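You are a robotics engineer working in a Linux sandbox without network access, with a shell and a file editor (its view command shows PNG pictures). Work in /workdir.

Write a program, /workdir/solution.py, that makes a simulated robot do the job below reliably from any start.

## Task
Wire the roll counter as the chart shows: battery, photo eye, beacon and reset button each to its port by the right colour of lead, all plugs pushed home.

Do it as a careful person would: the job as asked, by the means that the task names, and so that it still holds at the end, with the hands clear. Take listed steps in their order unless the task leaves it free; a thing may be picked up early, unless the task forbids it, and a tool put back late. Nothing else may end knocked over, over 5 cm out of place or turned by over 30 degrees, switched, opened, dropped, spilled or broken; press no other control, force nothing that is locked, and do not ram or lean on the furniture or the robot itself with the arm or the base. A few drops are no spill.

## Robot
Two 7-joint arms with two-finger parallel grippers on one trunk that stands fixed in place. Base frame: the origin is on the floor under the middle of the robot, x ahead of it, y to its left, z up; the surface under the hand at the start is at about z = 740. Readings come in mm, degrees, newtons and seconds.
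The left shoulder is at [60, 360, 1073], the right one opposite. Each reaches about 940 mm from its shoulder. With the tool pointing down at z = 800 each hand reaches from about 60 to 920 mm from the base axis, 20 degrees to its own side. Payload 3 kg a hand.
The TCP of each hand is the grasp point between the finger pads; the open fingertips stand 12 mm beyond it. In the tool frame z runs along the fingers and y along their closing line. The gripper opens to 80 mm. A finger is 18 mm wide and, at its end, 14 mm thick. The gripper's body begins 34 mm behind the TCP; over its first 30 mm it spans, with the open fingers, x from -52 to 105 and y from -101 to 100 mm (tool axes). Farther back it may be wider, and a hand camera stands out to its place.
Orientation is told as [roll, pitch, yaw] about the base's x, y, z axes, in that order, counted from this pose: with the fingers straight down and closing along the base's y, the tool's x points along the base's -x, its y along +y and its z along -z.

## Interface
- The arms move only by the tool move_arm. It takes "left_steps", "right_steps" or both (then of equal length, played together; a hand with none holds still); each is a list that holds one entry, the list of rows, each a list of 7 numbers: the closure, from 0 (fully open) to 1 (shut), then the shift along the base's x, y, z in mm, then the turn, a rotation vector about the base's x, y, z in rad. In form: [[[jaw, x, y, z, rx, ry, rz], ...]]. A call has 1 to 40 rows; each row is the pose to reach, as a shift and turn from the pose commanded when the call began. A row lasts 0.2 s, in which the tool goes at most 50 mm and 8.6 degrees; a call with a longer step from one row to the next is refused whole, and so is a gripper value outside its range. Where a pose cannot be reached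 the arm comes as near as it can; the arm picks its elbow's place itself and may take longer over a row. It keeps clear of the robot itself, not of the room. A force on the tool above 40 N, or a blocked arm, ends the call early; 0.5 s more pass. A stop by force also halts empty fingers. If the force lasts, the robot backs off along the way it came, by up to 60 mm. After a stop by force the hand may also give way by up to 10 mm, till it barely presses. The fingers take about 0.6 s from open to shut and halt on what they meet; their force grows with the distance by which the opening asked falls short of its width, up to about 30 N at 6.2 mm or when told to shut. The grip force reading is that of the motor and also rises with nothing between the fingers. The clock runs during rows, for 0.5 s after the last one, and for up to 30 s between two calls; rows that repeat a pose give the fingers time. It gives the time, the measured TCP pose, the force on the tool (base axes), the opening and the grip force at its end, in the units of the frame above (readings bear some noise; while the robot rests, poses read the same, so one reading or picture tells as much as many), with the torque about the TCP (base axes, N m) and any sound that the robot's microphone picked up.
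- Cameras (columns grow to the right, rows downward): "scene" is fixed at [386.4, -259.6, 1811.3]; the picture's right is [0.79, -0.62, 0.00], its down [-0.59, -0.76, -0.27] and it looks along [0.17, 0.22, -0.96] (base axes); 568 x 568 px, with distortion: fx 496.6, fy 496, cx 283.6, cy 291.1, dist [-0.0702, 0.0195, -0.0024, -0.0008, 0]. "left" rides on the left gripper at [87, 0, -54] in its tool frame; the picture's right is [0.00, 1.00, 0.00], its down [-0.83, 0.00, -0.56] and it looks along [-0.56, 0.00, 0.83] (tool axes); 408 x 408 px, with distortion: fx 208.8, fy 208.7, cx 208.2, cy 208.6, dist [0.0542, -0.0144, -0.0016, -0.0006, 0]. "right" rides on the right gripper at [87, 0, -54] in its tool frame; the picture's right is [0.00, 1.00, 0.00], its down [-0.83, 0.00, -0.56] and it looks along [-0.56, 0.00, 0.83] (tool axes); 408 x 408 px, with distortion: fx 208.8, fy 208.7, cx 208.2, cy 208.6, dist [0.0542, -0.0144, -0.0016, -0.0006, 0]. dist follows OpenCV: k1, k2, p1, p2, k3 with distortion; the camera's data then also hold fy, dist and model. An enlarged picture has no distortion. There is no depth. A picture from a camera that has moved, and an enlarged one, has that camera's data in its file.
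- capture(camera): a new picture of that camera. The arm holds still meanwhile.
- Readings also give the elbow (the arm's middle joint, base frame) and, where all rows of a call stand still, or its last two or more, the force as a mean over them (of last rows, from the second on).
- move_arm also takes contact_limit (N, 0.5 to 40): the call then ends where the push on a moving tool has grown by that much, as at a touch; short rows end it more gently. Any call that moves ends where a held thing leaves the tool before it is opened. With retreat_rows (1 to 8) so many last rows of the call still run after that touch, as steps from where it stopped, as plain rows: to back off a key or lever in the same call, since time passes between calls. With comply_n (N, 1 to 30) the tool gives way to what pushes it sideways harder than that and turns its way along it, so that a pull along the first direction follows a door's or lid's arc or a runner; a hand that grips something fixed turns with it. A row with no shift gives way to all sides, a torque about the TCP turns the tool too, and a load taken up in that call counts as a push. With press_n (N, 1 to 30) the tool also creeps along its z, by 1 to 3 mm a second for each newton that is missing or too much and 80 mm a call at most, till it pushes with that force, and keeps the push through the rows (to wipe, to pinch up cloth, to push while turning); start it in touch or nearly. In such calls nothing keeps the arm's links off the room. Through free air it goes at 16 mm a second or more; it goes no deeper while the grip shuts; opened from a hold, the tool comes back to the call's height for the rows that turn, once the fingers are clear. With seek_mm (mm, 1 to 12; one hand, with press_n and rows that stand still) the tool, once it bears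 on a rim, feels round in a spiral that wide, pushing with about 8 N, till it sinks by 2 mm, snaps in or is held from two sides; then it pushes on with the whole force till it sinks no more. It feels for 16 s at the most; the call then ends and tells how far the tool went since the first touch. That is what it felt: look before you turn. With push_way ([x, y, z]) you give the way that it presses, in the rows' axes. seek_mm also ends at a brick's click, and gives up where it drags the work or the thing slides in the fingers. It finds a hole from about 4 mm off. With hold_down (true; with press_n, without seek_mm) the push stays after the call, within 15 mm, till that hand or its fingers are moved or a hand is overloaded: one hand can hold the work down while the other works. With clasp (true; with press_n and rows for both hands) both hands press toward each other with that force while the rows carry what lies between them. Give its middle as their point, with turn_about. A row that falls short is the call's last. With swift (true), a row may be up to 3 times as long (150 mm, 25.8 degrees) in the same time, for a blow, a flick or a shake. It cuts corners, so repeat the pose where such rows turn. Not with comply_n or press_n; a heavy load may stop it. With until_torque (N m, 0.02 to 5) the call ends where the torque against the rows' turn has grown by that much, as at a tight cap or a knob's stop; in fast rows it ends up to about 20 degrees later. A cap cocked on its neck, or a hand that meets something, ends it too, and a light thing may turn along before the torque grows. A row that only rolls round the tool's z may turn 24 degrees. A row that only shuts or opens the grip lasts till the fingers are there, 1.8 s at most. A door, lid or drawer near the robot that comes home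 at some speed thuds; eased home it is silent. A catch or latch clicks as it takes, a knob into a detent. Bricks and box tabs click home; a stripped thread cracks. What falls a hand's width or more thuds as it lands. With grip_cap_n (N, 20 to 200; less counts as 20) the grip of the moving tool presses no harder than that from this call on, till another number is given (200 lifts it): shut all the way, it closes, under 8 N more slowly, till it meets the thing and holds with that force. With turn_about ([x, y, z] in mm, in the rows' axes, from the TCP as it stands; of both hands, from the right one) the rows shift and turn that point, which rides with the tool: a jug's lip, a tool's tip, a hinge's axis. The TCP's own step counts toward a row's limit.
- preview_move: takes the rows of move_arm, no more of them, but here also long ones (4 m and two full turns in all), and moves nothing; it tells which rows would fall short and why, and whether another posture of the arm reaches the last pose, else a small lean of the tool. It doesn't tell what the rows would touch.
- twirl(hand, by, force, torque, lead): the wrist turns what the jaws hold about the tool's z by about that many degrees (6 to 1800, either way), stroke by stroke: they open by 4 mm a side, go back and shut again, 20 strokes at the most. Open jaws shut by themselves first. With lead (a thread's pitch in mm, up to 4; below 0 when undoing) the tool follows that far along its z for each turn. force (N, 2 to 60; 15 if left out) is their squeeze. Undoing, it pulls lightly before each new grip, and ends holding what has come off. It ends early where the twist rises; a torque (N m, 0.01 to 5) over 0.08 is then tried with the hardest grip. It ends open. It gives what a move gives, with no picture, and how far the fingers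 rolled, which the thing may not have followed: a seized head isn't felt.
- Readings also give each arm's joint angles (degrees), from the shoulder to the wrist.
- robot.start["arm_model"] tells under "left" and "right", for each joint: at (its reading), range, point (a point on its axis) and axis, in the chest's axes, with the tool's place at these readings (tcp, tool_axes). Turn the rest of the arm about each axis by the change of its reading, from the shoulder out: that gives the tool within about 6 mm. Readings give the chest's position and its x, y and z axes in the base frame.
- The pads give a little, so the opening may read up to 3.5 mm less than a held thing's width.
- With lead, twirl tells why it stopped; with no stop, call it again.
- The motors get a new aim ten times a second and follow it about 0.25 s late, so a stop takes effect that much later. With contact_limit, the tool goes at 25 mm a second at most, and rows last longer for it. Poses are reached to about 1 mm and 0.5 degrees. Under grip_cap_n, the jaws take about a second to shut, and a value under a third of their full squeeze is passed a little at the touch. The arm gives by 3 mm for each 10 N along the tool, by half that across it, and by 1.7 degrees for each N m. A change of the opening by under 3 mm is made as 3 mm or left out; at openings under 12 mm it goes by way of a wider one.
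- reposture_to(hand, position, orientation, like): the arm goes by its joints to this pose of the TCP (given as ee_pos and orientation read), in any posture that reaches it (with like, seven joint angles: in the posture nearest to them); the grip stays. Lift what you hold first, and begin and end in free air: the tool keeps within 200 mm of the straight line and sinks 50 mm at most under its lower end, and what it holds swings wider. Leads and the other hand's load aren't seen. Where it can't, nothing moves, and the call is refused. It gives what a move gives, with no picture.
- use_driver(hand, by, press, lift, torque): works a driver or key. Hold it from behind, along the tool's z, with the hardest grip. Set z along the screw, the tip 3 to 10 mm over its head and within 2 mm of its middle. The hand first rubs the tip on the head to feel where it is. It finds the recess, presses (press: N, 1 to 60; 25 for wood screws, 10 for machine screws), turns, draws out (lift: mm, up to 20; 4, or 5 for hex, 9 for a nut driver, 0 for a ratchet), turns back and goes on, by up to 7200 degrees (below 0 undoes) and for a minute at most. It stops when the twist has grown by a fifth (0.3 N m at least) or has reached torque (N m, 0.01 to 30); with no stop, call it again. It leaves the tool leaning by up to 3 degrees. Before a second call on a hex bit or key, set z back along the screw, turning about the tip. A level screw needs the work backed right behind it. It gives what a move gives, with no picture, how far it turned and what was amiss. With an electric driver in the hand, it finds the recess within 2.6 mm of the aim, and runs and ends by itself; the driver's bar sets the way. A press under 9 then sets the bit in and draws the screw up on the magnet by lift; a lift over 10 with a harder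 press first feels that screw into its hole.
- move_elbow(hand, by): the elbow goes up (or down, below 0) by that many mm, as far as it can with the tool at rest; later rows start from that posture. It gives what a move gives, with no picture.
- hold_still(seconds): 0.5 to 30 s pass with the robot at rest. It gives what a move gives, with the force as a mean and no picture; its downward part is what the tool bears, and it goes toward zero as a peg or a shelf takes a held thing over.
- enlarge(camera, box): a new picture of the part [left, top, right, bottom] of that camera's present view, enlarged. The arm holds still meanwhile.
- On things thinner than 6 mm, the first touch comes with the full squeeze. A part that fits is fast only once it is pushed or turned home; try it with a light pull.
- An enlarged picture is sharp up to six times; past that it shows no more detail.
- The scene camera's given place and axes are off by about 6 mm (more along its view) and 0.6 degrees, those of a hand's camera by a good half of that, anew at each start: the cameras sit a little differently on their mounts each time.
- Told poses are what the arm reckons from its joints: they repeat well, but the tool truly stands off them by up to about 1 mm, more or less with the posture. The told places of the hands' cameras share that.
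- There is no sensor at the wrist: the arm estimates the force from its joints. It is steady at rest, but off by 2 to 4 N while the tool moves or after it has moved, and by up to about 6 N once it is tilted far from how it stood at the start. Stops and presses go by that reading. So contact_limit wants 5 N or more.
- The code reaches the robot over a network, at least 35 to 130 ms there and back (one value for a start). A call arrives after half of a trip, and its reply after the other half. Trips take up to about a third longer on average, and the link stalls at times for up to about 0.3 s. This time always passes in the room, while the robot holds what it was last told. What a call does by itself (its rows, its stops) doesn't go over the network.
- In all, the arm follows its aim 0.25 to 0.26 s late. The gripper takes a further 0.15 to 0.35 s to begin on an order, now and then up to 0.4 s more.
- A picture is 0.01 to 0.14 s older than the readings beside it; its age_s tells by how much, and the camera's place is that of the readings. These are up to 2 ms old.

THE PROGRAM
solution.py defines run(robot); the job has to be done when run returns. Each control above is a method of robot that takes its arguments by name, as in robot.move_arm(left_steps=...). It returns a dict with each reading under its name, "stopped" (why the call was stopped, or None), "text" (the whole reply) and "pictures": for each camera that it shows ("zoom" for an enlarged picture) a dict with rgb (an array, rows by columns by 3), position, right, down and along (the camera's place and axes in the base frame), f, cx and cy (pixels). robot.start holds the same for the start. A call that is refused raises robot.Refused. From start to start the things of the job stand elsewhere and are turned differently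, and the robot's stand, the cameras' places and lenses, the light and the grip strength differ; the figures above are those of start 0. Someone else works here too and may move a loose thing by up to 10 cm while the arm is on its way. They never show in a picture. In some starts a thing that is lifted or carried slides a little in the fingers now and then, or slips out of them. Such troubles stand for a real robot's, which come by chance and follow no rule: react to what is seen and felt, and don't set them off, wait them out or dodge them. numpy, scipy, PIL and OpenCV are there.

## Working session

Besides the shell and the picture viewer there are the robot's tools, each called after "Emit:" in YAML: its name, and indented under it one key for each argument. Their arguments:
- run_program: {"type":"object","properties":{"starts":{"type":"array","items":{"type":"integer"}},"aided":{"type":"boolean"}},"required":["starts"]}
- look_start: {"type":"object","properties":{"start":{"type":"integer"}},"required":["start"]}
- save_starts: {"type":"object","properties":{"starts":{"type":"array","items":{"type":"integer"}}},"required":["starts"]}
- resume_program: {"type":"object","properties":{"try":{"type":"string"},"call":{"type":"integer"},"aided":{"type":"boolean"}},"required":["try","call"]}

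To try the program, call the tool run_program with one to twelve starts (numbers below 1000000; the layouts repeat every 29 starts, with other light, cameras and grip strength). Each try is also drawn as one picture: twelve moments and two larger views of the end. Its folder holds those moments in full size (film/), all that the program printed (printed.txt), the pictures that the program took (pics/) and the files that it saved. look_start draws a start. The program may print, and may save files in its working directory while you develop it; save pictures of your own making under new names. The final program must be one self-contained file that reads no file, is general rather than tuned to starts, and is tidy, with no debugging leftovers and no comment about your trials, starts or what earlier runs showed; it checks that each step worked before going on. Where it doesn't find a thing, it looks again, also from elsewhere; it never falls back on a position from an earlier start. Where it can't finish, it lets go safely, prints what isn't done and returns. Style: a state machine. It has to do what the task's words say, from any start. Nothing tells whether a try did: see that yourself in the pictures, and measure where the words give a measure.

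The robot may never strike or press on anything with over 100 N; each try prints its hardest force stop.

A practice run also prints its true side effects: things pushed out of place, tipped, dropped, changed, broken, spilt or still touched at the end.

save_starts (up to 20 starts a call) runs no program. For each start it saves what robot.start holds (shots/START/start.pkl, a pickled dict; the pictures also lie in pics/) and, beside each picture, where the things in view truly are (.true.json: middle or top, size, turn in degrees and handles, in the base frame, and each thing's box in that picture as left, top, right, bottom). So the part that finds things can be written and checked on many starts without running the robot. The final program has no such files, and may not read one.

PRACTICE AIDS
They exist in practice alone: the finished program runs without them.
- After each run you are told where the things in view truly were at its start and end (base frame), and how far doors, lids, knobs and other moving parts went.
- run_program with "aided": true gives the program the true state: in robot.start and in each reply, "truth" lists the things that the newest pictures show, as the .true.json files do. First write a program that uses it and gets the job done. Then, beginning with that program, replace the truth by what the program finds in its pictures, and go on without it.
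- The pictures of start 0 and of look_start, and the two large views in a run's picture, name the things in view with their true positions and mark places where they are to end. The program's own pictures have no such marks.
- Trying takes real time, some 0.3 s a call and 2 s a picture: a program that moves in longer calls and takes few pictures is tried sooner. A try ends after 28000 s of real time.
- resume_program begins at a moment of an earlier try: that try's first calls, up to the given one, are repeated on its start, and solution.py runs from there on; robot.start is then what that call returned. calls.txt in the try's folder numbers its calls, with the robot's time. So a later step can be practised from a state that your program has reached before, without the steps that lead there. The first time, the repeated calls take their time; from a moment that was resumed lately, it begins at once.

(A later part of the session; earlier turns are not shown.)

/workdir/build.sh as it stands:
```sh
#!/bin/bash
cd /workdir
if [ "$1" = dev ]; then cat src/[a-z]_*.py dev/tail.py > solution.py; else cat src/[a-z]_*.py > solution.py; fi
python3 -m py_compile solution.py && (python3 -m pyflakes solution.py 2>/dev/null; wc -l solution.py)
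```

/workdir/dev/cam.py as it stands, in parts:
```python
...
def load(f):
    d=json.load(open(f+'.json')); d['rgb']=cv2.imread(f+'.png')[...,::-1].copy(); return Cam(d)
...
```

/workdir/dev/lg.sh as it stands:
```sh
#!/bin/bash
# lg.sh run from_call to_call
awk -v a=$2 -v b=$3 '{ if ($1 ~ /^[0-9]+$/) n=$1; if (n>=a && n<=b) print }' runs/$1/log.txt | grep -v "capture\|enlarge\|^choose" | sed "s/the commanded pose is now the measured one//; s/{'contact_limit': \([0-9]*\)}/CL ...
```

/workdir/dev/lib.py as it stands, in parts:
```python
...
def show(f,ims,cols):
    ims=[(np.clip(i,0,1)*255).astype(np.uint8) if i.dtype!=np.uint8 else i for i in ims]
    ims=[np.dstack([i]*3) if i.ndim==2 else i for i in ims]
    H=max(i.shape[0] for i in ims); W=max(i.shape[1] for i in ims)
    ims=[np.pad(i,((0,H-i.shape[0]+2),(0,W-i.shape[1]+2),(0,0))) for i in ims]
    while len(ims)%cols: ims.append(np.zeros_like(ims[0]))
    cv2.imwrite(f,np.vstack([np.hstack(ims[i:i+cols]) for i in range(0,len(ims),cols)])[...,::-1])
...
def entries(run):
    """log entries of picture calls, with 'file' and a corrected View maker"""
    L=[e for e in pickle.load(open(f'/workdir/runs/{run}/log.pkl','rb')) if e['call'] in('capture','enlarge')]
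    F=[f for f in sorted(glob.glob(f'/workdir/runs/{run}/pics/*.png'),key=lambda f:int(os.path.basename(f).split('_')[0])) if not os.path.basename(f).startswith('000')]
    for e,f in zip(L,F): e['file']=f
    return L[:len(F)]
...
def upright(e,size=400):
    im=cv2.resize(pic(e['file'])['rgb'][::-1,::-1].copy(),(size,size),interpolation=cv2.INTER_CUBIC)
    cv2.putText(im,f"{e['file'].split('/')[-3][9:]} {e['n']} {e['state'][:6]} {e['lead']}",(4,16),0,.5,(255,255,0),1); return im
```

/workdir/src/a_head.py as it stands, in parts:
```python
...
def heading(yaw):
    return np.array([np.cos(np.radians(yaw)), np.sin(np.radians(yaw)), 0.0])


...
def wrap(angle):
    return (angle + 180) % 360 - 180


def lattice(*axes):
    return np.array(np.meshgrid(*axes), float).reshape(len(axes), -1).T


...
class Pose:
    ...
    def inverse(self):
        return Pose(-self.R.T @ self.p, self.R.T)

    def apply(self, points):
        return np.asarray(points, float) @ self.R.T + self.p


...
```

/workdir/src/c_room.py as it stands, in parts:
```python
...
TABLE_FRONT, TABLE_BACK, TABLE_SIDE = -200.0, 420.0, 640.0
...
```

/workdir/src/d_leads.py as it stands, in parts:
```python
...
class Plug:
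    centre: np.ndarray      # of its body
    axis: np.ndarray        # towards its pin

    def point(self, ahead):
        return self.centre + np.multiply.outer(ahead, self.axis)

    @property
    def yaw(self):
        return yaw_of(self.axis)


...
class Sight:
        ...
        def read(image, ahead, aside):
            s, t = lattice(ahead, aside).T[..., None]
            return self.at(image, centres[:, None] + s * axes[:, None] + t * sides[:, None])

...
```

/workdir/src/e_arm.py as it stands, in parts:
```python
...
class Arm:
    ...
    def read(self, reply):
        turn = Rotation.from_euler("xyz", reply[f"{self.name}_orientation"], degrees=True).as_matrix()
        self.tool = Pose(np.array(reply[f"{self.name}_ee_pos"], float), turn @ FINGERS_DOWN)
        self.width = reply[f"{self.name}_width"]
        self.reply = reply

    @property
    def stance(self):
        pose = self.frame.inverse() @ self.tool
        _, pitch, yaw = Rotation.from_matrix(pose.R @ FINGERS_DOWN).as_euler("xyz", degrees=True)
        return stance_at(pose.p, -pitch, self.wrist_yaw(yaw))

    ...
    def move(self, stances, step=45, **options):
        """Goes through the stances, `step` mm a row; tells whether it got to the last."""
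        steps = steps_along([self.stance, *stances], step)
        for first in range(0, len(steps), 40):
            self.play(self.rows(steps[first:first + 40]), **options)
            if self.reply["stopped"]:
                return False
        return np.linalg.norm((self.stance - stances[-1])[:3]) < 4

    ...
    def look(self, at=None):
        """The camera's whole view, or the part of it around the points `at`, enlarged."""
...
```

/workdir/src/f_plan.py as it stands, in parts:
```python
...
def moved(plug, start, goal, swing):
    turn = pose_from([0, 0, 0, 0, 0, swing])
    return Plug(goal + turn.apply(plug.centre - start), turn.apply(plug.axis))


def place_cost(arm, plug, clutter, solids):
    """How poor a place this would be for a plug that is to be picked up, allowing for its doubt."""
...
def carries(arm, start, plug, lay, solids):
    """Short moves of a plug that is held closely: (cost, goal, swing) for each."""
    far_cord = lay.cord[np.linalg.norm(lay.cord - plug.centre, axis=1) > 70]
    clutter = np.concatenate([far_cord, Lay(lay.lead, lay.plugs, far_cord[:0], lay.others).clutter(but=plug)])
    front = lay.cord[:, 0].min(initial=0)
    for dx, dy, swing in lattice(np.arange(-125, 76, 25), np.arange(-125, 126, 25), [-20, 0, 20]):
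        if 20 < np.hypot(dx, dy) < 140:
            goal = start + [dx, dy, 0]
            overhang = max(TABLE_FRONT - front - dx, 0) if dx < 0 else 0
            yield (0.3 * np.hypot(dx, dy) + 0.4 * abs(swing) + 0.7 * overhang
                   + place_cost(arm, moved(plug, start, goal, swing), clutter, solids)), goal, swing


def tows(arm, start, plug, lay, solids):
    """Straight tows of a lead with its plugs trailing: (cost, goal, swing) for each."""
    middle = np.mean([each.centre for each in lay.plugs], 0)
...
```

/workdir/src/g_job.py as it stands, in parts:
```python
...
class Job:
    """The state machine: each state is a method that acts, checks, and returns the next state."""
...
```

```bash
cd /workdir && python3 - <<'EOF'
import re
p='src/e_arm.py'; s=open(p).read()
s=s.replace('''        self.reply = reply

''','''        self.stopped = reply["stopped"]
        self.heard = " ".join(line for line in reply["text"].splitlines() if line.startswith("heard"))

    def holds(self, thickness):
        return max(thickness - 3.5, 1) < self.width < thickness + 1.5

''')
s=s.replace('if self.reply["stopped"]:','if self.stopped:')
open(p,'w').write(s)
p='src/f_plan.py'; s=open(p).read()
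s=s.replace('''            overhang = max(TABLE_FRONT - front - dx, 0) if dx < 0 else 0
            yield (0.3 * np.hypot(dx, dy) + 0.4 * abs(swing) + 0.7 * overhang
                   + place_cost(arm, moved(plug, start, goal, swing), clutter, solids)), goal, swing
''','''            overhang = max(TABLE_FRONT - front - dx, 0) if dx < 0 else 0
            after = moved(plug, start, goal, swing)
            crossed = sum(other.beside(plug.centre) * other.beside(after.centre) < 0
                          for other in lay.plugs if other is not plug)
            yield (0.3 * np.hypot(dx, dy) + 0.4 * abs(swing) + 0.7 * overhang + 50 * crossed
                   + place_cost(arm, after, clutter, solids)), goal, swing
''')
open(p,'w').write(s)
p='src/d_leads.py'; s=open(p).read()
s=s.replace('''    @property
    def yaw(self):''','''    def beside(self, point):
        """How far to the left of its line a point is."""
        return np.cross(self.axis, point - self.centre)[2]

    @property
    def yaw(self):''')
open(p,'w').write(s)
EOF
cat > dev/tail.py <<'EOF'


# ---- dev tail (logging only)
import pickle, time
np.set_printoptions(precision=1, suppress=True, linewidth=200)
_LOG = []
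_F = open("log.txt", "w")
def _log(*a):
    print(*a, file=_F, flush=True)
class _Spy:
    def __init__(s, robot):
        s._r = robot; s.start = robot.start; s.Refused = robot.Refused; s.n = 0; s.truth = robot.start.get("truth"); s.t = 0; s.job = None; s.state = ""
    def __getattr__(s, name):
        f = getattr(s._r, name)
        def call(**kw):
            r = f(**kw); s.n += 1; s.truth = r.get("truth", s.truth); s.t = r.get("time", s.t)
            if name == "move_arm":
                h = "left" if "left_steps" in kw else "right"
                a = s.job.arms[h]; a.read(r)
                ex = [l for l in r["text"].split("\n") if "heard" in l or "went" in l or "short" in l]
                _log(f"   {s.n} t{s.t} {h[0]} {len(kw[h+'_steps'][0])}r", a.stance, "F", r[h + "_contact_force"], "w", r[h + "_width"], "g", r[h + "_grip_force"], {k: v for k, v in kw.items() if "steps" not in k and k != "push_way"} or "", r["stopped"] or "", *ex)
            elif name == "preview_move":
                if "short" in r["text"]: _log(f"   {s.n} preview", r["text"][:200])
            else: _log(f"   {s.n} {name}", kw.get("camera"))
            j = s.job
            _LOG.append(dict(n=s.n, call=name, state=s.state, truth=s.truth, lead=j.lead and j.lead.colour, socket=j.socket, plugged=set(j.plugged),
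                             hand=j.arm and j.arm.name, arms={h: (a.frame.p, a.frame.R, a.mount.p, a.mount.R, a.tool.p, a.tool.R) for h, a in j.arms.items()}))
            return r
        return call
def _true_plugs(spy, job):
    out = []
    for t in spy.truth or []:
        if job.lead and t["name"] == job.lead.colour + " plug":
            c = job.arm.frame.inverse().apply(np.array(t["centre"]) + heading(t["yaw"] + 90) * (5 - job.lead.pin / 2))
            out.append(f"({c[0]:.0f} {c[1]:.0f} {c[2]:.0f} y{wrap(t['yaw']+90):.0f} t{t['tilt']})")
    return " ".join(out)
def run(robot):
    spy = _Spy(robot); job = spy.job = Job(spy); state = job.locate_row; seq = []
    try:
        while state:
            spy.state = state.__name__
            _log(f"{spy.state} {job.lead and job.lead.colour} {job.socket} t{spy.t} truth {_true_plugs(spy, job)}")
            if spy.state in ("pick", "shift_lead"): _log("   seen", *[f"{p.centre[:2]} y{p.yaw:.0f}" for p in job.lay.plugs], len(job.lay.cord))
            if spy.state == "insert" and DEV_HAND:
                p = job.arm.stance[:3] + [5, 0, -8]; job.arm.look(p + lattice([-1, 1], [-1, 1], [0]))
                _log("   inhand truth", _true_plugs(spy, job), "tcp", job.arm.stance)
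            n = len(job.plugged)
            seq.append(dict(survey="s", shift_lead="D", pick="p", carry="c", insert="i", put_back="B", check_plug="v", press_again="P", look_again="L").get(spy.state, ""))
            state = state()
            if len(job.plugged) > n: seq.append(" ")
            if spy.t > DEV_LIMIT: _log("limit"); break
    finally:
        pickle.dump(_LOG, open("log.pkl", "wb"))
        print("".join(seq), len(job.checked), "t", spy.t)
_gap = Job.seated_gap
def _seated(self):
    g = _gap(self); _log("   gap", self.lead.colour, self.socket, g); return g
Job.seated_gap = _seated
_take = Job.take
def _took(self, grasp):
    _log("   take", grasp.stance, f"open {grasp.opening:.0f} thick {grasp.thickness}"); return _take(self, grasp)
Job.take = _took
DEV_HAND, DEV_LIMIT = True, 450
EOF
./build.sh dev && python3 dev/t8.py | tr '\n' ';' | cut -c1-3000
```

```text
1158 solution.py
29 red drag (5.0, array([-24., 327.,  13.,   0., -23.]), array([-188.,  475.,   31.,    0.,  -42.])) 1.0;29 yellow direct askew -0 open 32 4 115.0;29 blue direct askew -0 open 32 4 80.0;29 green direct askew 13 open 37 4 115.0;30 red drag (5.0, array([-48., 306.,  13.,   0., -82.]), array([-188.,  440.,   31.,    0., -103.])) 1.3;30 yellow direct askew 0 open 32 4 80.0;30 blue drag (5.0, array([ -53., -304.,   13.,    0.,   27.]), array([-188., -405.,   31.,    0.,   66.])) 1.3;30 green drag (5.0, array([  65., -399.,   13.,    0.,  -13.]), array([ -38., -475.,   31.,    0.,  -12.])) 1.6;31 red direct askew -26 open 41 4 80.0;31 yellow direct askew 0 open 32 4 80.0;31 blue direct askew 0 open 32 4 115.0;31 green drag (5.0, array([-139., -263.,   13.,    0.,  -27.]), array([-188., -335.,   31.,    0.,    5.])) 1.1;32 red direct askew -0 open 32 3 80.0;32 yellow direct askew -0 open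 32 4 80.0;32 blue direct askew -13 open 37 4 115.0;32 green direct askew -26 open 42 4 115.0;33 red drag (5.0, array([ 17., 355.,  13.,   0.,  53.]), array([-188.,  440.,   31.,    0.,   61.])) 0.9;33 yellow direct askew -26 open 41 4 115.0;33 blue direct askew 0 open 32 3 80.0;33 green direct askew -0 open 32 4 80.0;34 red drag (5.0, array([-145.,  291.,   13.,    0.,    9.]), array([-188.,  370.,   31.,    0.,  -20.])) 1.4;34 yellow direct askew -13 open 37 4 80.0;34 blue direct askew 0 open 32 4 80.0;34 green drag (5.0, array([-118., -313.,   13.,    0.,  -59.]), array([-188., -440.,   31.,    0.,  -29.])) 1.3;35 red drag None 0.2;35 yellow direct askew 0 open 32 4 80.0;35 blue direct askew 0 open 32 4 80.0;35 green direct askew -26 open 42 4 115.0;36 red drag (5.0, array([-15., 293.,  16.,  30., -65.]), array([-188.,  440.,   34.,   30.,  -86.])) 0.9;36 yellow direct askew -0 open 32 4 80.0;36 blue direct askew -0 open 32 4 80.0;36 green direct askew -0 open 32 4 80.0;37 red direct askew 0 open 32 3 80.0;37 yellow direct askew 0 open 32 4 80.0;37 blue direct askew 0 open 32 4 80.0;37 green drag (5.0, array([ -85., -381.,   13.,    0.,  -35.]), array([-158., -440.,   31.,    0.,  -27.])) 1.5;38 red drag (5.0, array([-65., 317.,  13.,   0.,  84.]), array([-188.,  405.,   31.,    0.,   65.])) 1.3;38 yellow direct askew 0 open 32 4 80.0;38 blue direct askew -13 open 37 4 80.0;38 green drag (5.0, array([  11., -304.,   15.,   15.,   95.]), array([-188., -475.,   33.,   15.,  114.])) 0.8;39 red drag (5.0, array([-124.,  318.,   13.,    0.,   20.]), array([-188.,  405.,   31.,    0.,   -4.])) 1.3;39 yellow direct askew -13 open 37 4 115.0;39 blue direct askew -0 open 32 4 80.0;39 green drag (5.0, array([-137., -291.,   13.,    0.,  -19.]), array([-188., -300.,   31.,    0.,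  -11.])) 1.4;40 red drag (5.0, array([-154.,  354.,   13.,    0.,   14.]), array([-188.,  405.,   31.,    0.,    1.])) 1.2;40 yellow direct askew -0 open 32 4 80.0;40 blue drag (5.0, array([ -11., -473.,   13.,    0.,  -38.]), array([ -38., -510.,   31.,    0.,  -30.])) 1.9;40 green drag (5.0, array([ -
```

Emit:
run_program:
  starts: [29,32,35,40,41,42,43,44]
  aided: true

```text
start 29: the program ran to its end; ended at 439 s after 343 calls; force stops 0; side effects: none; picture: runs/010_start29/film.png
truly, at the start (base frame, mm): blue lead middle [622.0, -419.0, 743.0]; blue plug middle [739.0, -404.0, 747.0], turned -94.0 degrees; blue plug middle [736.0, -448.0, 747.0], turned -94.0 degrees; red lead middle [738.0, 289.0, 744.0]; red plug middle [848.0, 299.0, 747.0], turned -85.0 degrees; red plug middle [852.0, 255.0, 747.0], turned -85.0 degrees; green lead middle [719.0, -290.0, 743.0]; green plug middle [845.0, -308.0, 747.0], turned -112.0 degrees; green plug middle [828.0, -349.0, 747.0], turned -112.0 degrees; yellow lead middle [775.0, 331.0, 743.0]; yellow plug middle [876.0, 392.0, 747.0], turned -69.0 degrees; yellow plug middle [891.0, 351.0, 747.0], turned -69.0 degrees
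truly, at the end (base frame, mm): blue lead middle [610.0, -37.0, 770.0]; blue plug middle [697.0, -143.0, 780.0], turned -91.0 degrees; red lead middle [616.0, 120.0, 767.0]; red plug middle [695.0, 23.0, 780.0], turned -90.0 degrees; red plug middle [695.0, 225.0, 780.0], turned -89.0 degrees; green lead middle [612.0, -121.0, 765.0]; green plug middle [705.0, -225.0, 780.0], turned -90.0 degrees; green plug middle [705.0, -22.0, 780.0], turned -90.0 degrees; yellow lead middle [602.0, 46.0, 769.0]; yellow plug middle [697.0, -67.0, 780.0], turned -91.0 degrees; yellow plug middle [697.0, 143.0, 780.0], turned -90.0 degrees
sDspspsDspci spci spci sDspci spci spci spci spciBsDspci vvvvvvvv 8 t 438.5

start 32: the program ran to its end; ended at 341 s after 247 calls; force stops 0; side effects: none; picture: runs/010_start32/film.png
truly, at the start (base frame, mm): blue lead middle [813.0, -393.0, 744.0]; blue plug middle [905.0, -324.0, 747.0], turned -57.0 degrees; blue plug middle [929.0, -361.0, 747.0], turned -57.0 degrees; red lead middle [570.0, 351.0, 743.0]; red plug middle [686.0, 340.0, 747.0], turned -106.0 degrees; red plug middle [674.0, 298.0, 747.0], turned -106.0 degrees; green lead middle [698.0, -361.0, 743.0]; green plug middle [822.0, -336.0, 747.0], turned -89.0 degrees; green plug middle [822.0, -380.0, 747.0], turned -89.0 degrees; yellow lead middle [628.0, 443.0, 743.0]; yellow plug middle [746.0, 455.0, 747.0], turned -95.0 degrees; yellow plug middle [742.0, 412.0, 747.0], turned -95.0 degrees
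truly, at the end (base frame, mm): blue lead middle [607.0, -40.0, 771.0]; blue plug middle [697.0, -143.0, 780.0], turned -91.0 degrees; blue plug middle [697.0, 68.0, 780.0], turned -90.0 degrees; red lead middle [615.0, 119.0, 766.0]; red plug middle [695.0, 23.0, 780.0], turned -90.0 degrees; red plug middle [695.0, 225.0, 780.0], turned -89.0 degrees; green lead middle [611.0, -122.0, 768.0]; green plug middle [705.0, -225.0, 780.0], turned -90.0 degrees; green plug middle [705.0, -22.0, 780.0], turned -90.0 degrees; yellow lead middle [602.0, 47.0, 768.0]; yellow plug middle [697.0, -67.0, 780.0], turned -91.0 degrees; yellow plug middle [697.0, 143.0, 780.0], turned -90.0 degrees
spci spci spci spci spci sDsDspci spci spci vvvvvvvv 8 t 341.1

start 35: the program ran to its end; ended at 454 s after 332 calls; force stops 1, the hardest at 40 N; side effects: none; picture: runs/010_start35/film.png
truly, at the start (base frame, mm): blue lead middle [782.0, -412.0, 743.0]; blue plug middle [891.0, -367.0, 747.0], turned -78.0 degrees; blue plug middle [900.0, -410.0, 747.0], turned -78.0 degrees; red lead middle [831.0, 287.0, 744.0]; red plug middle [917.0, 342.0, 747.0], turned -69.0 degrees; red plug middle [932.0, 302.0, 747.0], turned -69.0 degrees; green lead middle [690.0, -301.0, 743.0]; green plug middle [815.0, -281.0, 747.0], turned -91.0 degrees; green plug middle [814.0, -325.0, 747.0], turned -91.0 degrees; yellow lead middle [737.0, 440.0, 743.0]; yellow plug middle [823.0, 521.0, 747.0], turned -57.0 degrees; yellow plug middle [846.0, 484.0, 747.0], turned -57.0 degrees
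truly, at the end (base frame, mm): blue lead middle [610.0, 14.0, 770.0]; blue plug middle [697.0, -92.0, 780.0], turned -91.0 degrees; blue plug middle [697.0, 118.0, 780.0], turned -90.0 degrees; red lead middle [628.0, 166.0, 774.0]; red plug middle [695.0, 275.0, 780.0], turned -89.0 degrees; red plug middle [695.0, 73.0, 780.0], turned 89.0 degrees; green lead middle [606.0, -75.0, 771.0]; green plug middle [705.0, -175.0, 780.0], turned -90.0 degrees; green plug middle [705.0, 28.0, 780.0], turned -90.0 degrees; yellow lead middle [624.0, 85.0, 768.0]; yellow plug middle [697.0, 193.0, 780.0], turned -89.0 degrees; yellow plug middle [697.0, -17.0, 780.0], turned -91.0 degrees
sDsDsDspci sDspci sDspci spspsDspci spci sDspci sDspci spci vvvvvvvv 8 t 454.0

start 40: the program ran to its end; ended at 451 s after 346 calls; force stops 0; side effects: none; picture: runs/010_start40/film.png
truly, at the start (base frame, mm): blue lead middle [818.0, -389.0, 743.0]; blue plug middle [927.0, -343.0, 747.0], turned -78.0 degrees; blue plug middle [936.0, -386.0, 747.0], turned -78.0 degrees; red lead middle [666.0, 376.0, 743.0]; red plug middle [779.0, 399.0, 747.0], turned -89.0 degrees; red plug middle [780.0, 355.0, 747.0], turned -89.0 degrees; green lead middle [756.0, -309.0, 743.0]; green plug middle [864.0, -243.0, 747.0], turned -69.0 degrees; green plug middle [879.0, -284.0, 747.0], turned -69.0 degrees; yellow lead middle [731.0, 533.0, 743.0]; yellow plug middle [839.0, 486.0, 747.0], turned -124.0 degrees; yellow plug middle [815.0, 449.0, 747.0], turned -124.0 degrees
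truly, at the end (base frame, mm): blue lead middle [593.0, -147.0, 750.0]; blue plug middle [747.0, -93.0, 780.0], turned -89.0 degrees; blue plug middle [566.0, -316.0, 747.0], turned -178.0 degrees; red lead middle [664.0, 169.0, 768.0]; red plug middle [745.0, 73.0, 780.0], turned -90.0 degrees; red plug middle [744.0, 275.0, 780.0], turned -89.0 degrees; green lead middle [651.0, -78.0, 771.0]; green plug middle [755.0, -175.0, 780.0], turned -90.0 degrees; green plug middle [755.0, 28.0, 780.0], turned -90.0 degrees; yellow lead middle [651.0, 97.0, 769.0]; yellow plug middle [747.0, -17.0, 780.0], turned -91.0 degrees; yellow plug middle [747.0, 193.0, 780.0], turned -90.0 degrees
sDspci spci spci spci sDspci sDsDsDsDsDsDsDsDsDspci spci v 1 t 450.9

start 41: the program ran to its end; ended at 377 s after 275 calls; force stops 0; side effects: none; picture: runs/010_start41/film.png
truly, at the start (base frame, mm): blue lead middle [744.0, -487.0, 743.0]; blue plug middle [848.0, -432.0, 747.0], turned -73.0 degrees; blue plug middle [861.0, -474.0, 747.0], turned -73.0 degrees; red lead middle [545.0, 250.0, 743.0]; red plug middle [655.0, 286.0, 747.0], turned -82.0 degrees; red plug middle [661.0, 243.0, 747.0], turned -82.0 degrees; green lead middle [720.0, -327.0, 743.0]; green plug middle [843.0, -311.0, 747.0], turned -119.0 degrees; green plug middle [822.0, -350.0, 747.0], turned -119.0 degrees; yellow lead middle [804.0, 368.0, 743.0]; yellow plug middle [919.0, 340.0, 747.0], turned -114.0 degrees; yellow plug middle [901.0, 300.0, 747.0], turned -114.0 degrees
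truly, at the end (base frame, mm): blue lead middle [610.0, -88.0, 769.0]; blue plug middle [697.0, -193.0, 780.0], turned -90.0 degrees; blue plug middle [697.0, 18.0, 780.0], turned -90.0 degrees; red lead middle [623.0, 71.0, 763.0]; red plug middle [694.0, 174.0, 780.0], turned -87.0 degrees; red plug middle [695.0, -27.0, 780.0], turned -90.0 degrees; green lead middle [617.0, -178.0, 771.0]; green plug middle [705.0, -275.0, 780.0], turned -90.0 degrees; green plug middle [705.0, -72.0, 780.0], turned -90.0 degrees; yellow lead middle [613.0, -11.0, 766.0]; yellow plug middle [697.0, -117.0, 780.0], turned -91.0 degrees; yellow plug middle [697.0, 93.0, 780.0], turned -90.0 degrees
spci sDspci spci sDspci spci sDspci sDspci spci vvvvvvvv 8 t 376.6

start 42: the program ran to its end; ended at 454 s after 338 calls; force stops 0; side effects: none; picture: runs/010_start42/film.png
truly, at the start (base frame, mm): blue lead middle [621.0, -461.0, 743.0]; blue plug middle [710.0, -383.0, 747.0], turned -59.0 degrees; blue plug middle [732.0, -421.0, 747.0], turned -59.0 degrees; red lead middle [619.0, 426.0, 743.0]; red plug middle [730.0, 396.0, 747.0], turned -116.0 degrees; red plug middle [711.0, 356.0, 747.0], turned -116.0 degrees; green lead middle [778.0, -225.0, 743.0]; green plug middle [904.0, -213.0, 747.0], turned -116.0 degrees; green plug middle [885.0, -253.0, 747.0], turned -116.0 degrees; yellow lead middle [756.0, 357.0, 747.0]; yellow plug middle [873.0, 365.0, 747.0], turned -97.0 degrees; yellow plug middle [868.0, 322.0, 747.0], turned -97.0 degrees
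truly, at the end (base frame, mm): blue lead middle [610.0, 13.0, 770.0]; blue plug middle [697.0, -93.0, 780.0], turned -90.0 degrees; blue plug middle [697.0, 118.0, 780.0], turned -90.0 degrees; red lead middle [575.0, 114.0, 753.0]; red plug middle [694.0, 73.0, 780.0], turned -92.0 degrees; red plug middle [589.0, 248.0, 747.0], turned -14.0 degrees; green lead middle [614.0, -69.0, 767.0]; green plug middle [705.0, -175.0, 780.0], turned -90.0 degrees; green plug middle [705.0, 28.0, 780.0], turned -90.0 degrees; yellow lead middle [610.0, 95.0, 770.0]; yellow plug middle [697.0, -17.0, 780.0], turned -91.0 degrees; yellow plug middle [697.0, 193.0, 780.0], turned -90.0 degrees
sDsDsDspci spci sDsDspci sDspci spci spci sDspci spci v 0 t 454.3

start 43: the program ran to its end; ended at 364 s after 287 calls; force stops 0; side effects: none; picture: runs/010_start43/film.png
truly, at the start (base frame, mm): blue lead middle [616.0, -457.0, 743.0]; blue plug middle [728.0, -494.0, 747.0], turned -119.0 degrees; blue plug middle [707.0, -532.0, 747.0], turned -119.0 degrees; red lead middle [596.0, 190.0, 743.0]; red plug middle [693.0, 254.0, 747.0], turned -68.0 degrees; red plug middle [710.0, 213.0, 747.0], turned -68.0 degrees; green lead middle [783.0, -447.0, 743.0]; green plug middle [885.0, -380.0, 747.0], turned -67.0 degrees; green plug middle [902.0, -421.0, 747.0], turned -67.0 degrees; yellow lead middle [761.0, 264.0, 743.0]; yellow plug middle [868.0, 224.0, 747.0], turned -115.0 degrees; yellow plug middle [850.0, 184.0, 747.0], turned -115.0 degrees
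truly, at the end (base frame, mm): blue lead middle [611.0, -137.0, 770.0]; blue plug middle [697.0, -243.0, 780.0], turned -90.0 degrees; blue plug middle [697.0, -32.0, 780.0], turned -90.0 degrees; red lead middle [615.0, 20.0, 768.0]; red plug middle [695.0, -77.0, 780.0], turned -90.0 degrees; red plug middle [695.0, 125.0, 780.0], turned -90.0 degrees; green lead middle [609.0, -230.0, 775.0]; green plug middle [705.0, -325.0, 780.0], turned -90.0 degrees; green plug middle [705.0, -122.0, 780.0], turned -90.0 degrees; yellow lead middle [601.0, -54.0, 769.0]; yellow plug middle [697.0, -167.0, 780.0], turned -90.0 degrees; yellow plug middle [697.0, 43.0, 780.0], turned -90.0 degrees
sDspci spci sDspci sDspci sDspci spci spci spci vvvvvvvv 8 t 364.5

start 44: the program ran to its end; ended at 452 s after 345 calls; force stops 1, the hardest at 40 N; side effects: none; picture: runs/010_start44/film.png
truly, at the start (base frame, mm): blue lead middle [770.0, -465.0, 744.0]; blue plug middle [889.0, -449.0, 747.0], turned -93.0 degrees; blue plug middle [882.0, -491.0, 747.0], turned -91.0 degrees; red lead middle [593.0, 277.0, 743.0]; red plug middle [703.0, 242.0, 747.0], turned -119.0 degrees; red plug middle [682.0, 203.0, 747.0], turned -119.0 degrees; green lead middle [749.0, -427.0, 744.0]; green plug middle [860.0, -365.0, 747.0], turned -70.0 degrees; green plug middle [873.0, -407.0, 747.0], turned -71.0 degrees; yellow lead middle [802.0, 222.0, 743.0]; yellow plug middle [884.0, 305.0, 747.0], turned -54.0 degrees; yellow plug middle [910.0, 270.0, 747.0], turned -54.0 degrees
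truly, at the end (base frame, mm): blue lead middle [548.0, -290.0, 714.0]; blue plug middle [695.0, -243.0, 780.0], turned -90.0 degrees; blue plug middle [513.0, -285.0, 553.0], turned 173.0 degrees; red lead middle [613.0, 23.0, 762.0]; red plug middle [695.0, -77.0, 780.0], turned -90.0 degrees; red plug middle [695.0, 125.0, 780.0], turned -90.0 degrees; green lead middle [581.0, -339.0, 756.0]; green plug middle [671.0, -274.0, 747.0], turned 136.0 degrees; green plug middle [705.0, -325.0, 780.0], turned 90.0 degrees; yellow lead middle [606.0, -61.0, 773.0]; yellow plug middle [697.0, -167.0, 780.0], turned -90.0 degrees; yellow plug middle [697.0, 43.0, 780.0], turned -90.0 degrees
spci spci sDspci spci spci sDsDsDsDsDsDsDsDsDsDspci sDsDsDsDsDsDsDsDvvvvv 5 t 451.6
```

```bash
cd /workdir && cat > dev/st.sh <<'EOF'
#!/bin/bash
# st.sh run [grep pattern]: state lines only
grep -v "^choose\|capture\|enlarge" runs/$1/log.txt | awk '/^[a-z]/ {keep = ($0 ~ pat)} keep && ($0 !~ /^   [0-9]+ t/ || $0 ~ /stopped|heard/)' pat="${2:-.}" | sed "s/the commanded pose is now the measured one//; s/{'contact_limit': \([0-9]*\)}/CL\1/; s/{'press_n.*}//; s/stopped in row//; s/([a-z]* hand)//; s/it sank and bears again, or is held from two sides;//; s/the [a-z]* tool went since the first touch://; s/  */ /g; s/\[ /[/g; s/truth//" | cut -c1-${3:-170}
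EOF
chmod +x dev/st.sh; dev/st.sh 010_start42 "red" | head -60; grep gap runs/010_*/log.txt | awk '{printf "%s ", $NF} END {print ""}'
```

```text
survey red battery t29.3  (20 347 6 y-26 t90) (1 307 6 y-26 t90)
shift_lead red battery t48.8  (20 347 6 y-26 t90) (1 307 6 y-26 t90)
 seen [2.9 304.1] y-25 [21.7 343.9] y-26 19
 take [-17. 361. 13.3 0. -41.3] open 27 thick 5.0
survey red battery t62.1  (1 385 6 y-15 t90) (-11 319 6 y-30 t90)
shift_lead red battery t68.2  (1 385 6 y-15 t90) (-11 319 6 y-30 t90)
 seen [-9.8 316.1] y-31 [1.7 383.5] y-15 65
 take [-9.8 316.1 17.8 0. -31.1] open 32 thick 14.0
survey red battery t80.7  (-12 391 6 y-24 t90) (-55 340 6 y-33 t90)
shift_lead red battery t97.4  (-12 391 6 y-24 t90) (-55 340 6 y-33 t90)
 seen [-54.2 338.1] y-34 399
 take [-54.2 338.1 17.8 0. -33.5] open 32 thick 14.0
survey red battery t110.7  (-12 391 6 y-25 t90) (-30 339 6 y-20 t90)
pick red battery t116.8  (-12 391 6 y-25 t90) (-30 339 6 y-20 t90)
 seen [-28.9 336.5] y-20 [-10.6 388.4] y-25 37
 take [-37.6 340.3 16. 25. -20.3] open 23 thick 14.0
carry red battery t125.0  (-12 391 6 y-25 t90) (-31 338 6 y-20 t91)
insert red battery t127.8  (-12 382 6 y24 t90) (-51 225 39 y0 t91)
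 inhand  (-12 382 6 y24 t90) (-51 225 39 y0 t91) tcp [-58.9 224.7 48.8 25.3 0.2]
 110 t134.5 l 5r [-22.4 225.5 48.9 22.7 -0.4] F [-2.0, -2.1, 0.2] w 12.6 g 26.6 5 : [7.8, 0.0, 0.3] heard: snap
survey red 12 V t136.9  (-12 382 6 y24 t90) (-15 226 39 y0 t91)
pick red 12 V t143.0  (-12 382 6 y24 t90) (-15 226 39 y0 t91)
 seen [-11.1 380.1] y24 23
 take [-19.4 376.3 16. 25. 23.6] open 32 thick 14.0
carry red 12 V t150.9  (-12 381 6 y24 t90) (-15 226 39 y0 t91)
insert red 12 V t155.9  (-50 23 39 y0 t90) (-15 226 39 y0 t91)
 inhand  (-50 23 39 y0 t90) (-15 226 39 y0 t91) tcp [-59.1 22.5 48.3 24.9 -0.3]
 133 t176.9 l 5r [-20.5 22.1 49.2 22.2 3.1] F [-24.3, 1.8, 1.6] w 12.6 g 26.7 heard: snap
check_plug red battery t448.2  (-16 24 39 y-2 t89) (-121 199 6 y76 t90)
 gap red battery None
-2.0 -1.5 -2.0 -2.25 -0.25 -0.5 -0.5 -0.5 0.25 1.25 0.25 0.25 0.25 0.5 0.5 0.5 -1.0 -1.75 -1.5 -2.0 -1.25 -0.5 -1.75 -0.5 0.5 0.75 0.25 -0.0 -1.5 -1.0 0.25 -1.25 0.25 None -1.75 -1.0 -1.75 -1.75 -0.0 -0.25 -0.0 -0.0 -1.0 -0.75 -0.75 -0.75 1.75 
```

View /workdir/runs/010_start42/film.png

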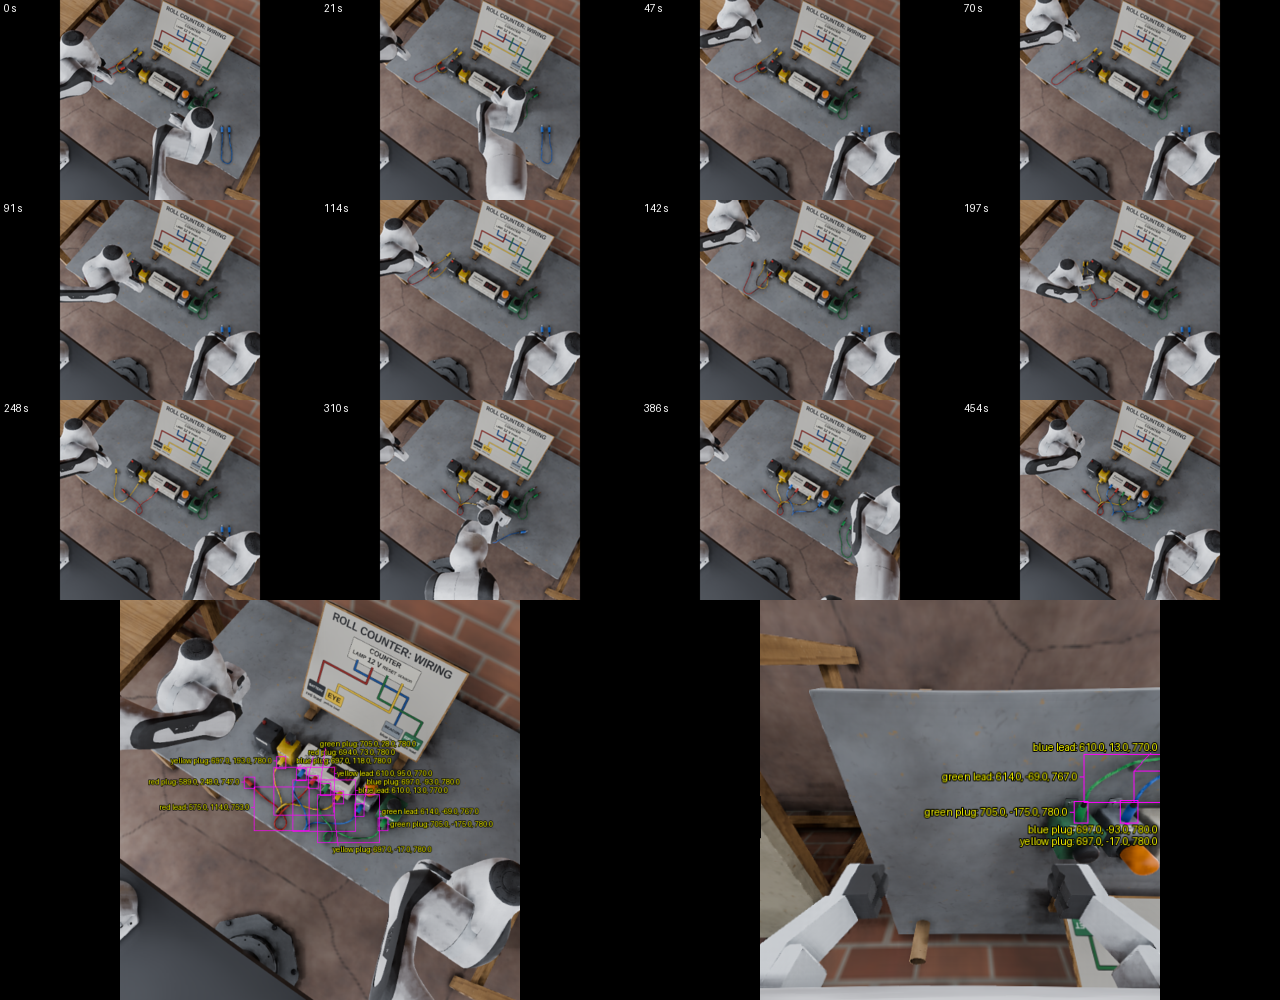

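```bash
cd /workdir && dev/lg.sh 010_start42 128 160 150; python3 - <<'EOF'
exec(open('dev/lib.py').read())
E=entries('010_start42')
show('view/a.png',[upright(e,330) for e in E if 25<e['n']<175][:20],5)
for e in pickle.load(open('runs/010_start42/log.pkl','rb')):
    if 128<e['n']<165: print(e['n'],[ (t['centre']) for t in e['truth'] if t['name']=='red plug'],end='; ')
EOF
```

```text
 128 t155.9 l 22r [-59.1 22.5 48.3 24.9 -0.3] F [-0.4, -1.0, -0.7] w 12.6 g 26.9 
insert red 12 V t155.9 truth (-50 23 39 y0 t90) (-15 226 39 y0 t91)
 inhand truth (-50 23 39 y0 t90) (-15 226 39 y0 t91) tcp [-59.1 22.5 48.3 24.9 -0.3]
 130 t157.0 l 2r [-39.1 22.9 48.2 24.6 0.1] F [-0.5, -0.8, -0.5] w 12.6 g 27.0 
 131 t157.8 l 1r [-39.3 22.5 48.1 25.4 -0.2] F [-0.6, -0.3, -1.2] w 12.6 g 27.2 
 132 t175.4 l 5r [-26.9 21.9 51.8 22.6 3.1] F [-13.0, 0.8, 0.8] w 12.6 g 27.1 the left tool went since the first touch: [5.1, -1.0, 3.4]
 133 t176.9 l 5r [-20.5 22.1 49.2 22.2 3.1] F [-24.3, 1.8, 1.6] w 12.6 g 26.7 heard: snap
 134 t178.5 l 2r [-20.6 22.2 49.1 22.3 3. ] F [-0.6, -1.6, 0.1] w 23.7 g 0.1 
 135 t179.7 l 3r [-12. 22.4 152.8 22.9 3.1] F [0.7, -1.6, -1.9] w 23.7 g 0.1 
survey yellow photo eye t179.7 truth (35 314 6 y31 t90) (57 291 6 y22 t90)
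 136 t182.1 l 8r [-110.3 329.9 250. 0.2 -0. ] F [1.9, -1.7, 0.2] w 79.8 g 0.1 
 137 t182.8 l 1r [-110.1 329.6 250. 0.1 -0. ] F [2.0, -1.6, 0.0] w 79.8 g 0.0 
shift_lead yellow photo eye t182.8 truth (35 314 6 y31 t90) (57 291 6 y22 t90)
 seen [ 56.4 290.2] y23 [ 34.7 312.2] y31 295
 take [-61.4 244.9 15.2 15. 22.7] open 24 thick 5.0
 141 t186.7 l 8r [-61.1 245.2 37.4 15. 22.7] F [-0.1, -0.8, 7.5] w 24.6 g 0.0 
 142 t188.1 l 1r [-62.1 245.1 26.7 15.1 22.5] F [-3.0, -0.6, -1.1] w 24.6 g 0.1 CL8 1 : the force on the tool changed by as much as was asked; the com
 143 t188.9 l 1r [-62.8 244.9 27.4 14.9 22.7] F [-2.8, -1.1, -1.1] w 24.6 g 0.2 
 144 t190.1 l 3r [-61.9 245.4 150.7 14.9 22.8] F [0.9, 0.1, -0.7] w 25.0 g 0.1 heard: pop
survey yellow photo eye t190.1 truth (33 317 6 y31 t90) (47 297 6 y30 t90)
 145 t191.5 l 4r [-109.9 329.2 250.7 0.4 -0.2] F [0.7, -1.3, -0.7] w 80.0 g 0.1 
 146 t192.3 l 1r [-109.8 329.5 251.6 0.3 -0. ] F [0.6, -1.6, -0.2] w 80.0 g 0.1 
shift_lead yellow photo eye t192.3 truth (33 317 6 y31 t90) (47 297 6 y30 t90)
 seen [ 46.9 295.6] y31 [ 32.7 316.1] y32 318
 take [-117.7 235. 13.3 0. 44.3] open 27 thick 5.0
 150 t197.1 l 10r [-117.4 234.8 33.2 -0.2 44.4] F [0.9, -1.1, 1.3] w 27.4 g 0.1 
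 151 t198.5 l 1r [-117.5 235.1 13. -0.2 44.4] F [1.2, 0.1, 2.2] w 27.4 g 0.0 CL8 
 152 t199.9 l 2r [-117.5 235.1 13.1 -0.2 44.4] F [1.3, 0.0, 2.4] w 3.5 g 27.1 
 153 t202.9 l 12r [-188.7 405.8 28.4 0.3 -8.2] F [1.3, -1.1, 0.9] w 3.5 g 27.0 
 154 t204.0 l 1r [-187.6 404.9 14.9 -0. -8.5] F [0.3, -0.6, 2.4] w 3.5 g 27.3 CL8 
 155 t205.4 l 2r [-187.5 404.9 15. -0. -8.5] F [0.2, -0.7, 2.1] w 27.5 g 0.0 
 156 t206.9 l 4r [-187.5 403.7 149.9 0.1 -8.5] F [1.1, -1.0, 0.2] w 27.5 g 0.1 
survey yellow photo eye t206.9 truth (-31 334 6 y-22 t90) (-75 284 6 y-30 t90)
 157 t208.3 l 4r [-109.6 330.6 249.4 -0.2 0.1] F [1.4, 0.5, -0.1] w 80.0 g 0.0 
 158 t209.1 l 1r [-109.9 330.8 249.5 -0.1 -0. ] F [0.8, 0.2, 0.6] w 80.0 g 0.1 
129 [[660.0, 72.0, 780.0], [695.0, 275.0, 780.0]]; 130 [[680.0, 73.0, 780.0], [695.0, 275.0, 780.0]]; 131 [[680.0, 72.0, 780.0], [695.0, 275.0, 780.0]]; 132 [[691.0, 72.0, 783.0], [695.0, 275.0, 780.0]]; 133 [[694.0, 72.0, 781.0], [695.0, 275.0, 780.0]]; 134 [[694.0, 73.0, 780.0], [695.0, 275.0, 780.0]]; 135 [[694.0, 73.0, 780.0], [695.0, 275.0, 780.0]]; 136 [[694.0, 73.0, 780.0], [695.0, 275.0, 780.0]]; 137 [[694.0, 73.0, 780.0], [695.0, 275.0, 780.0]]; 138 [[694.0, 73.0, 780.0], [695.0, 275.0, 780.0]]; 139 [[694.0, 73.0, 780.0], [695.0, 275.0, 780.0]]; 140 [[694.0, 73.0, 780.0], [695.0, 275.0, 780.0]]; 141 [[694.0, 73.0, 780.0], [694.0, 275.0, 775.0]]; 142 [[694.0, 73.0, 780.0], [691.0, 275.0, 769.0]]; 143 [[694.0, 73.0, 780.0], [690.0, 275.0, 769.0]]; 144 [[694.0, 73.0, 780.0], [659.0, 281.0, 747.0]]; 145 [[694.0, 73.0, 780.0], [659.0, 281.0, 747.0]]; 146 [[694.0, 73.0, 780.0], [659.0, 281.0, 747.0]]; 147 [[694.0, 73.0, 780.0], [659.0, 281.0, 747.0]]; 148 [[694.0, 73.0, 780.0], [659.0, 281.0, 747.0]]; 149 [[694.0, 73.0, 780.0], [659.0, 281.0, 747.0]]; 150 [[694.0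, 73.0, 780.0], [659.0, 281.0, 747.0]]; 151 [[694.0, 73.0, 780.0], [659.0, 281.0, 747.0]]; 152 [[694.0, 73.0, 780.0], [655.0, 271.0, 747.0]]; 153 [[694.0, 73.0, 780.0], [588.0, 252.0, 747.0]]; 154 [[694.0, 73.0, 780.0], [588.0, 252.0, 747.0]]; 155 [[694.0, 73.0, 780.0], [588.0, 252.0, 747.0]]; 156 [[694.0, 73.0, 780.0], [588.0, 252.0, 747.0]]; 157 [[694.0, 73.0, 780.0], [588.0, 252.0, 747.0]]; 158 [[694.0, 73.0, 780.0], [588.0, 252.0, 747.0]]; 159 [[694.0, 73.0, 780.0], [588.0, 252.0, 747.0]]; 160 [[694.0, 73.0, 780.0], [588.0, 252.0, 747.0]]; 161 [[694.0, 73.0, 780.0], [588.0, 252.0, 747.0]]; 162 [[694.0, 73.0, 780.0], [588.0, 252.0, 747.0]]; 163 [[694.0, 73.0, 780.0], [588.0, 252.0, 747.0]]; 164 [[694.0, 73.0, 780.0], [588.0, 252.0, 747.0]]; 
```

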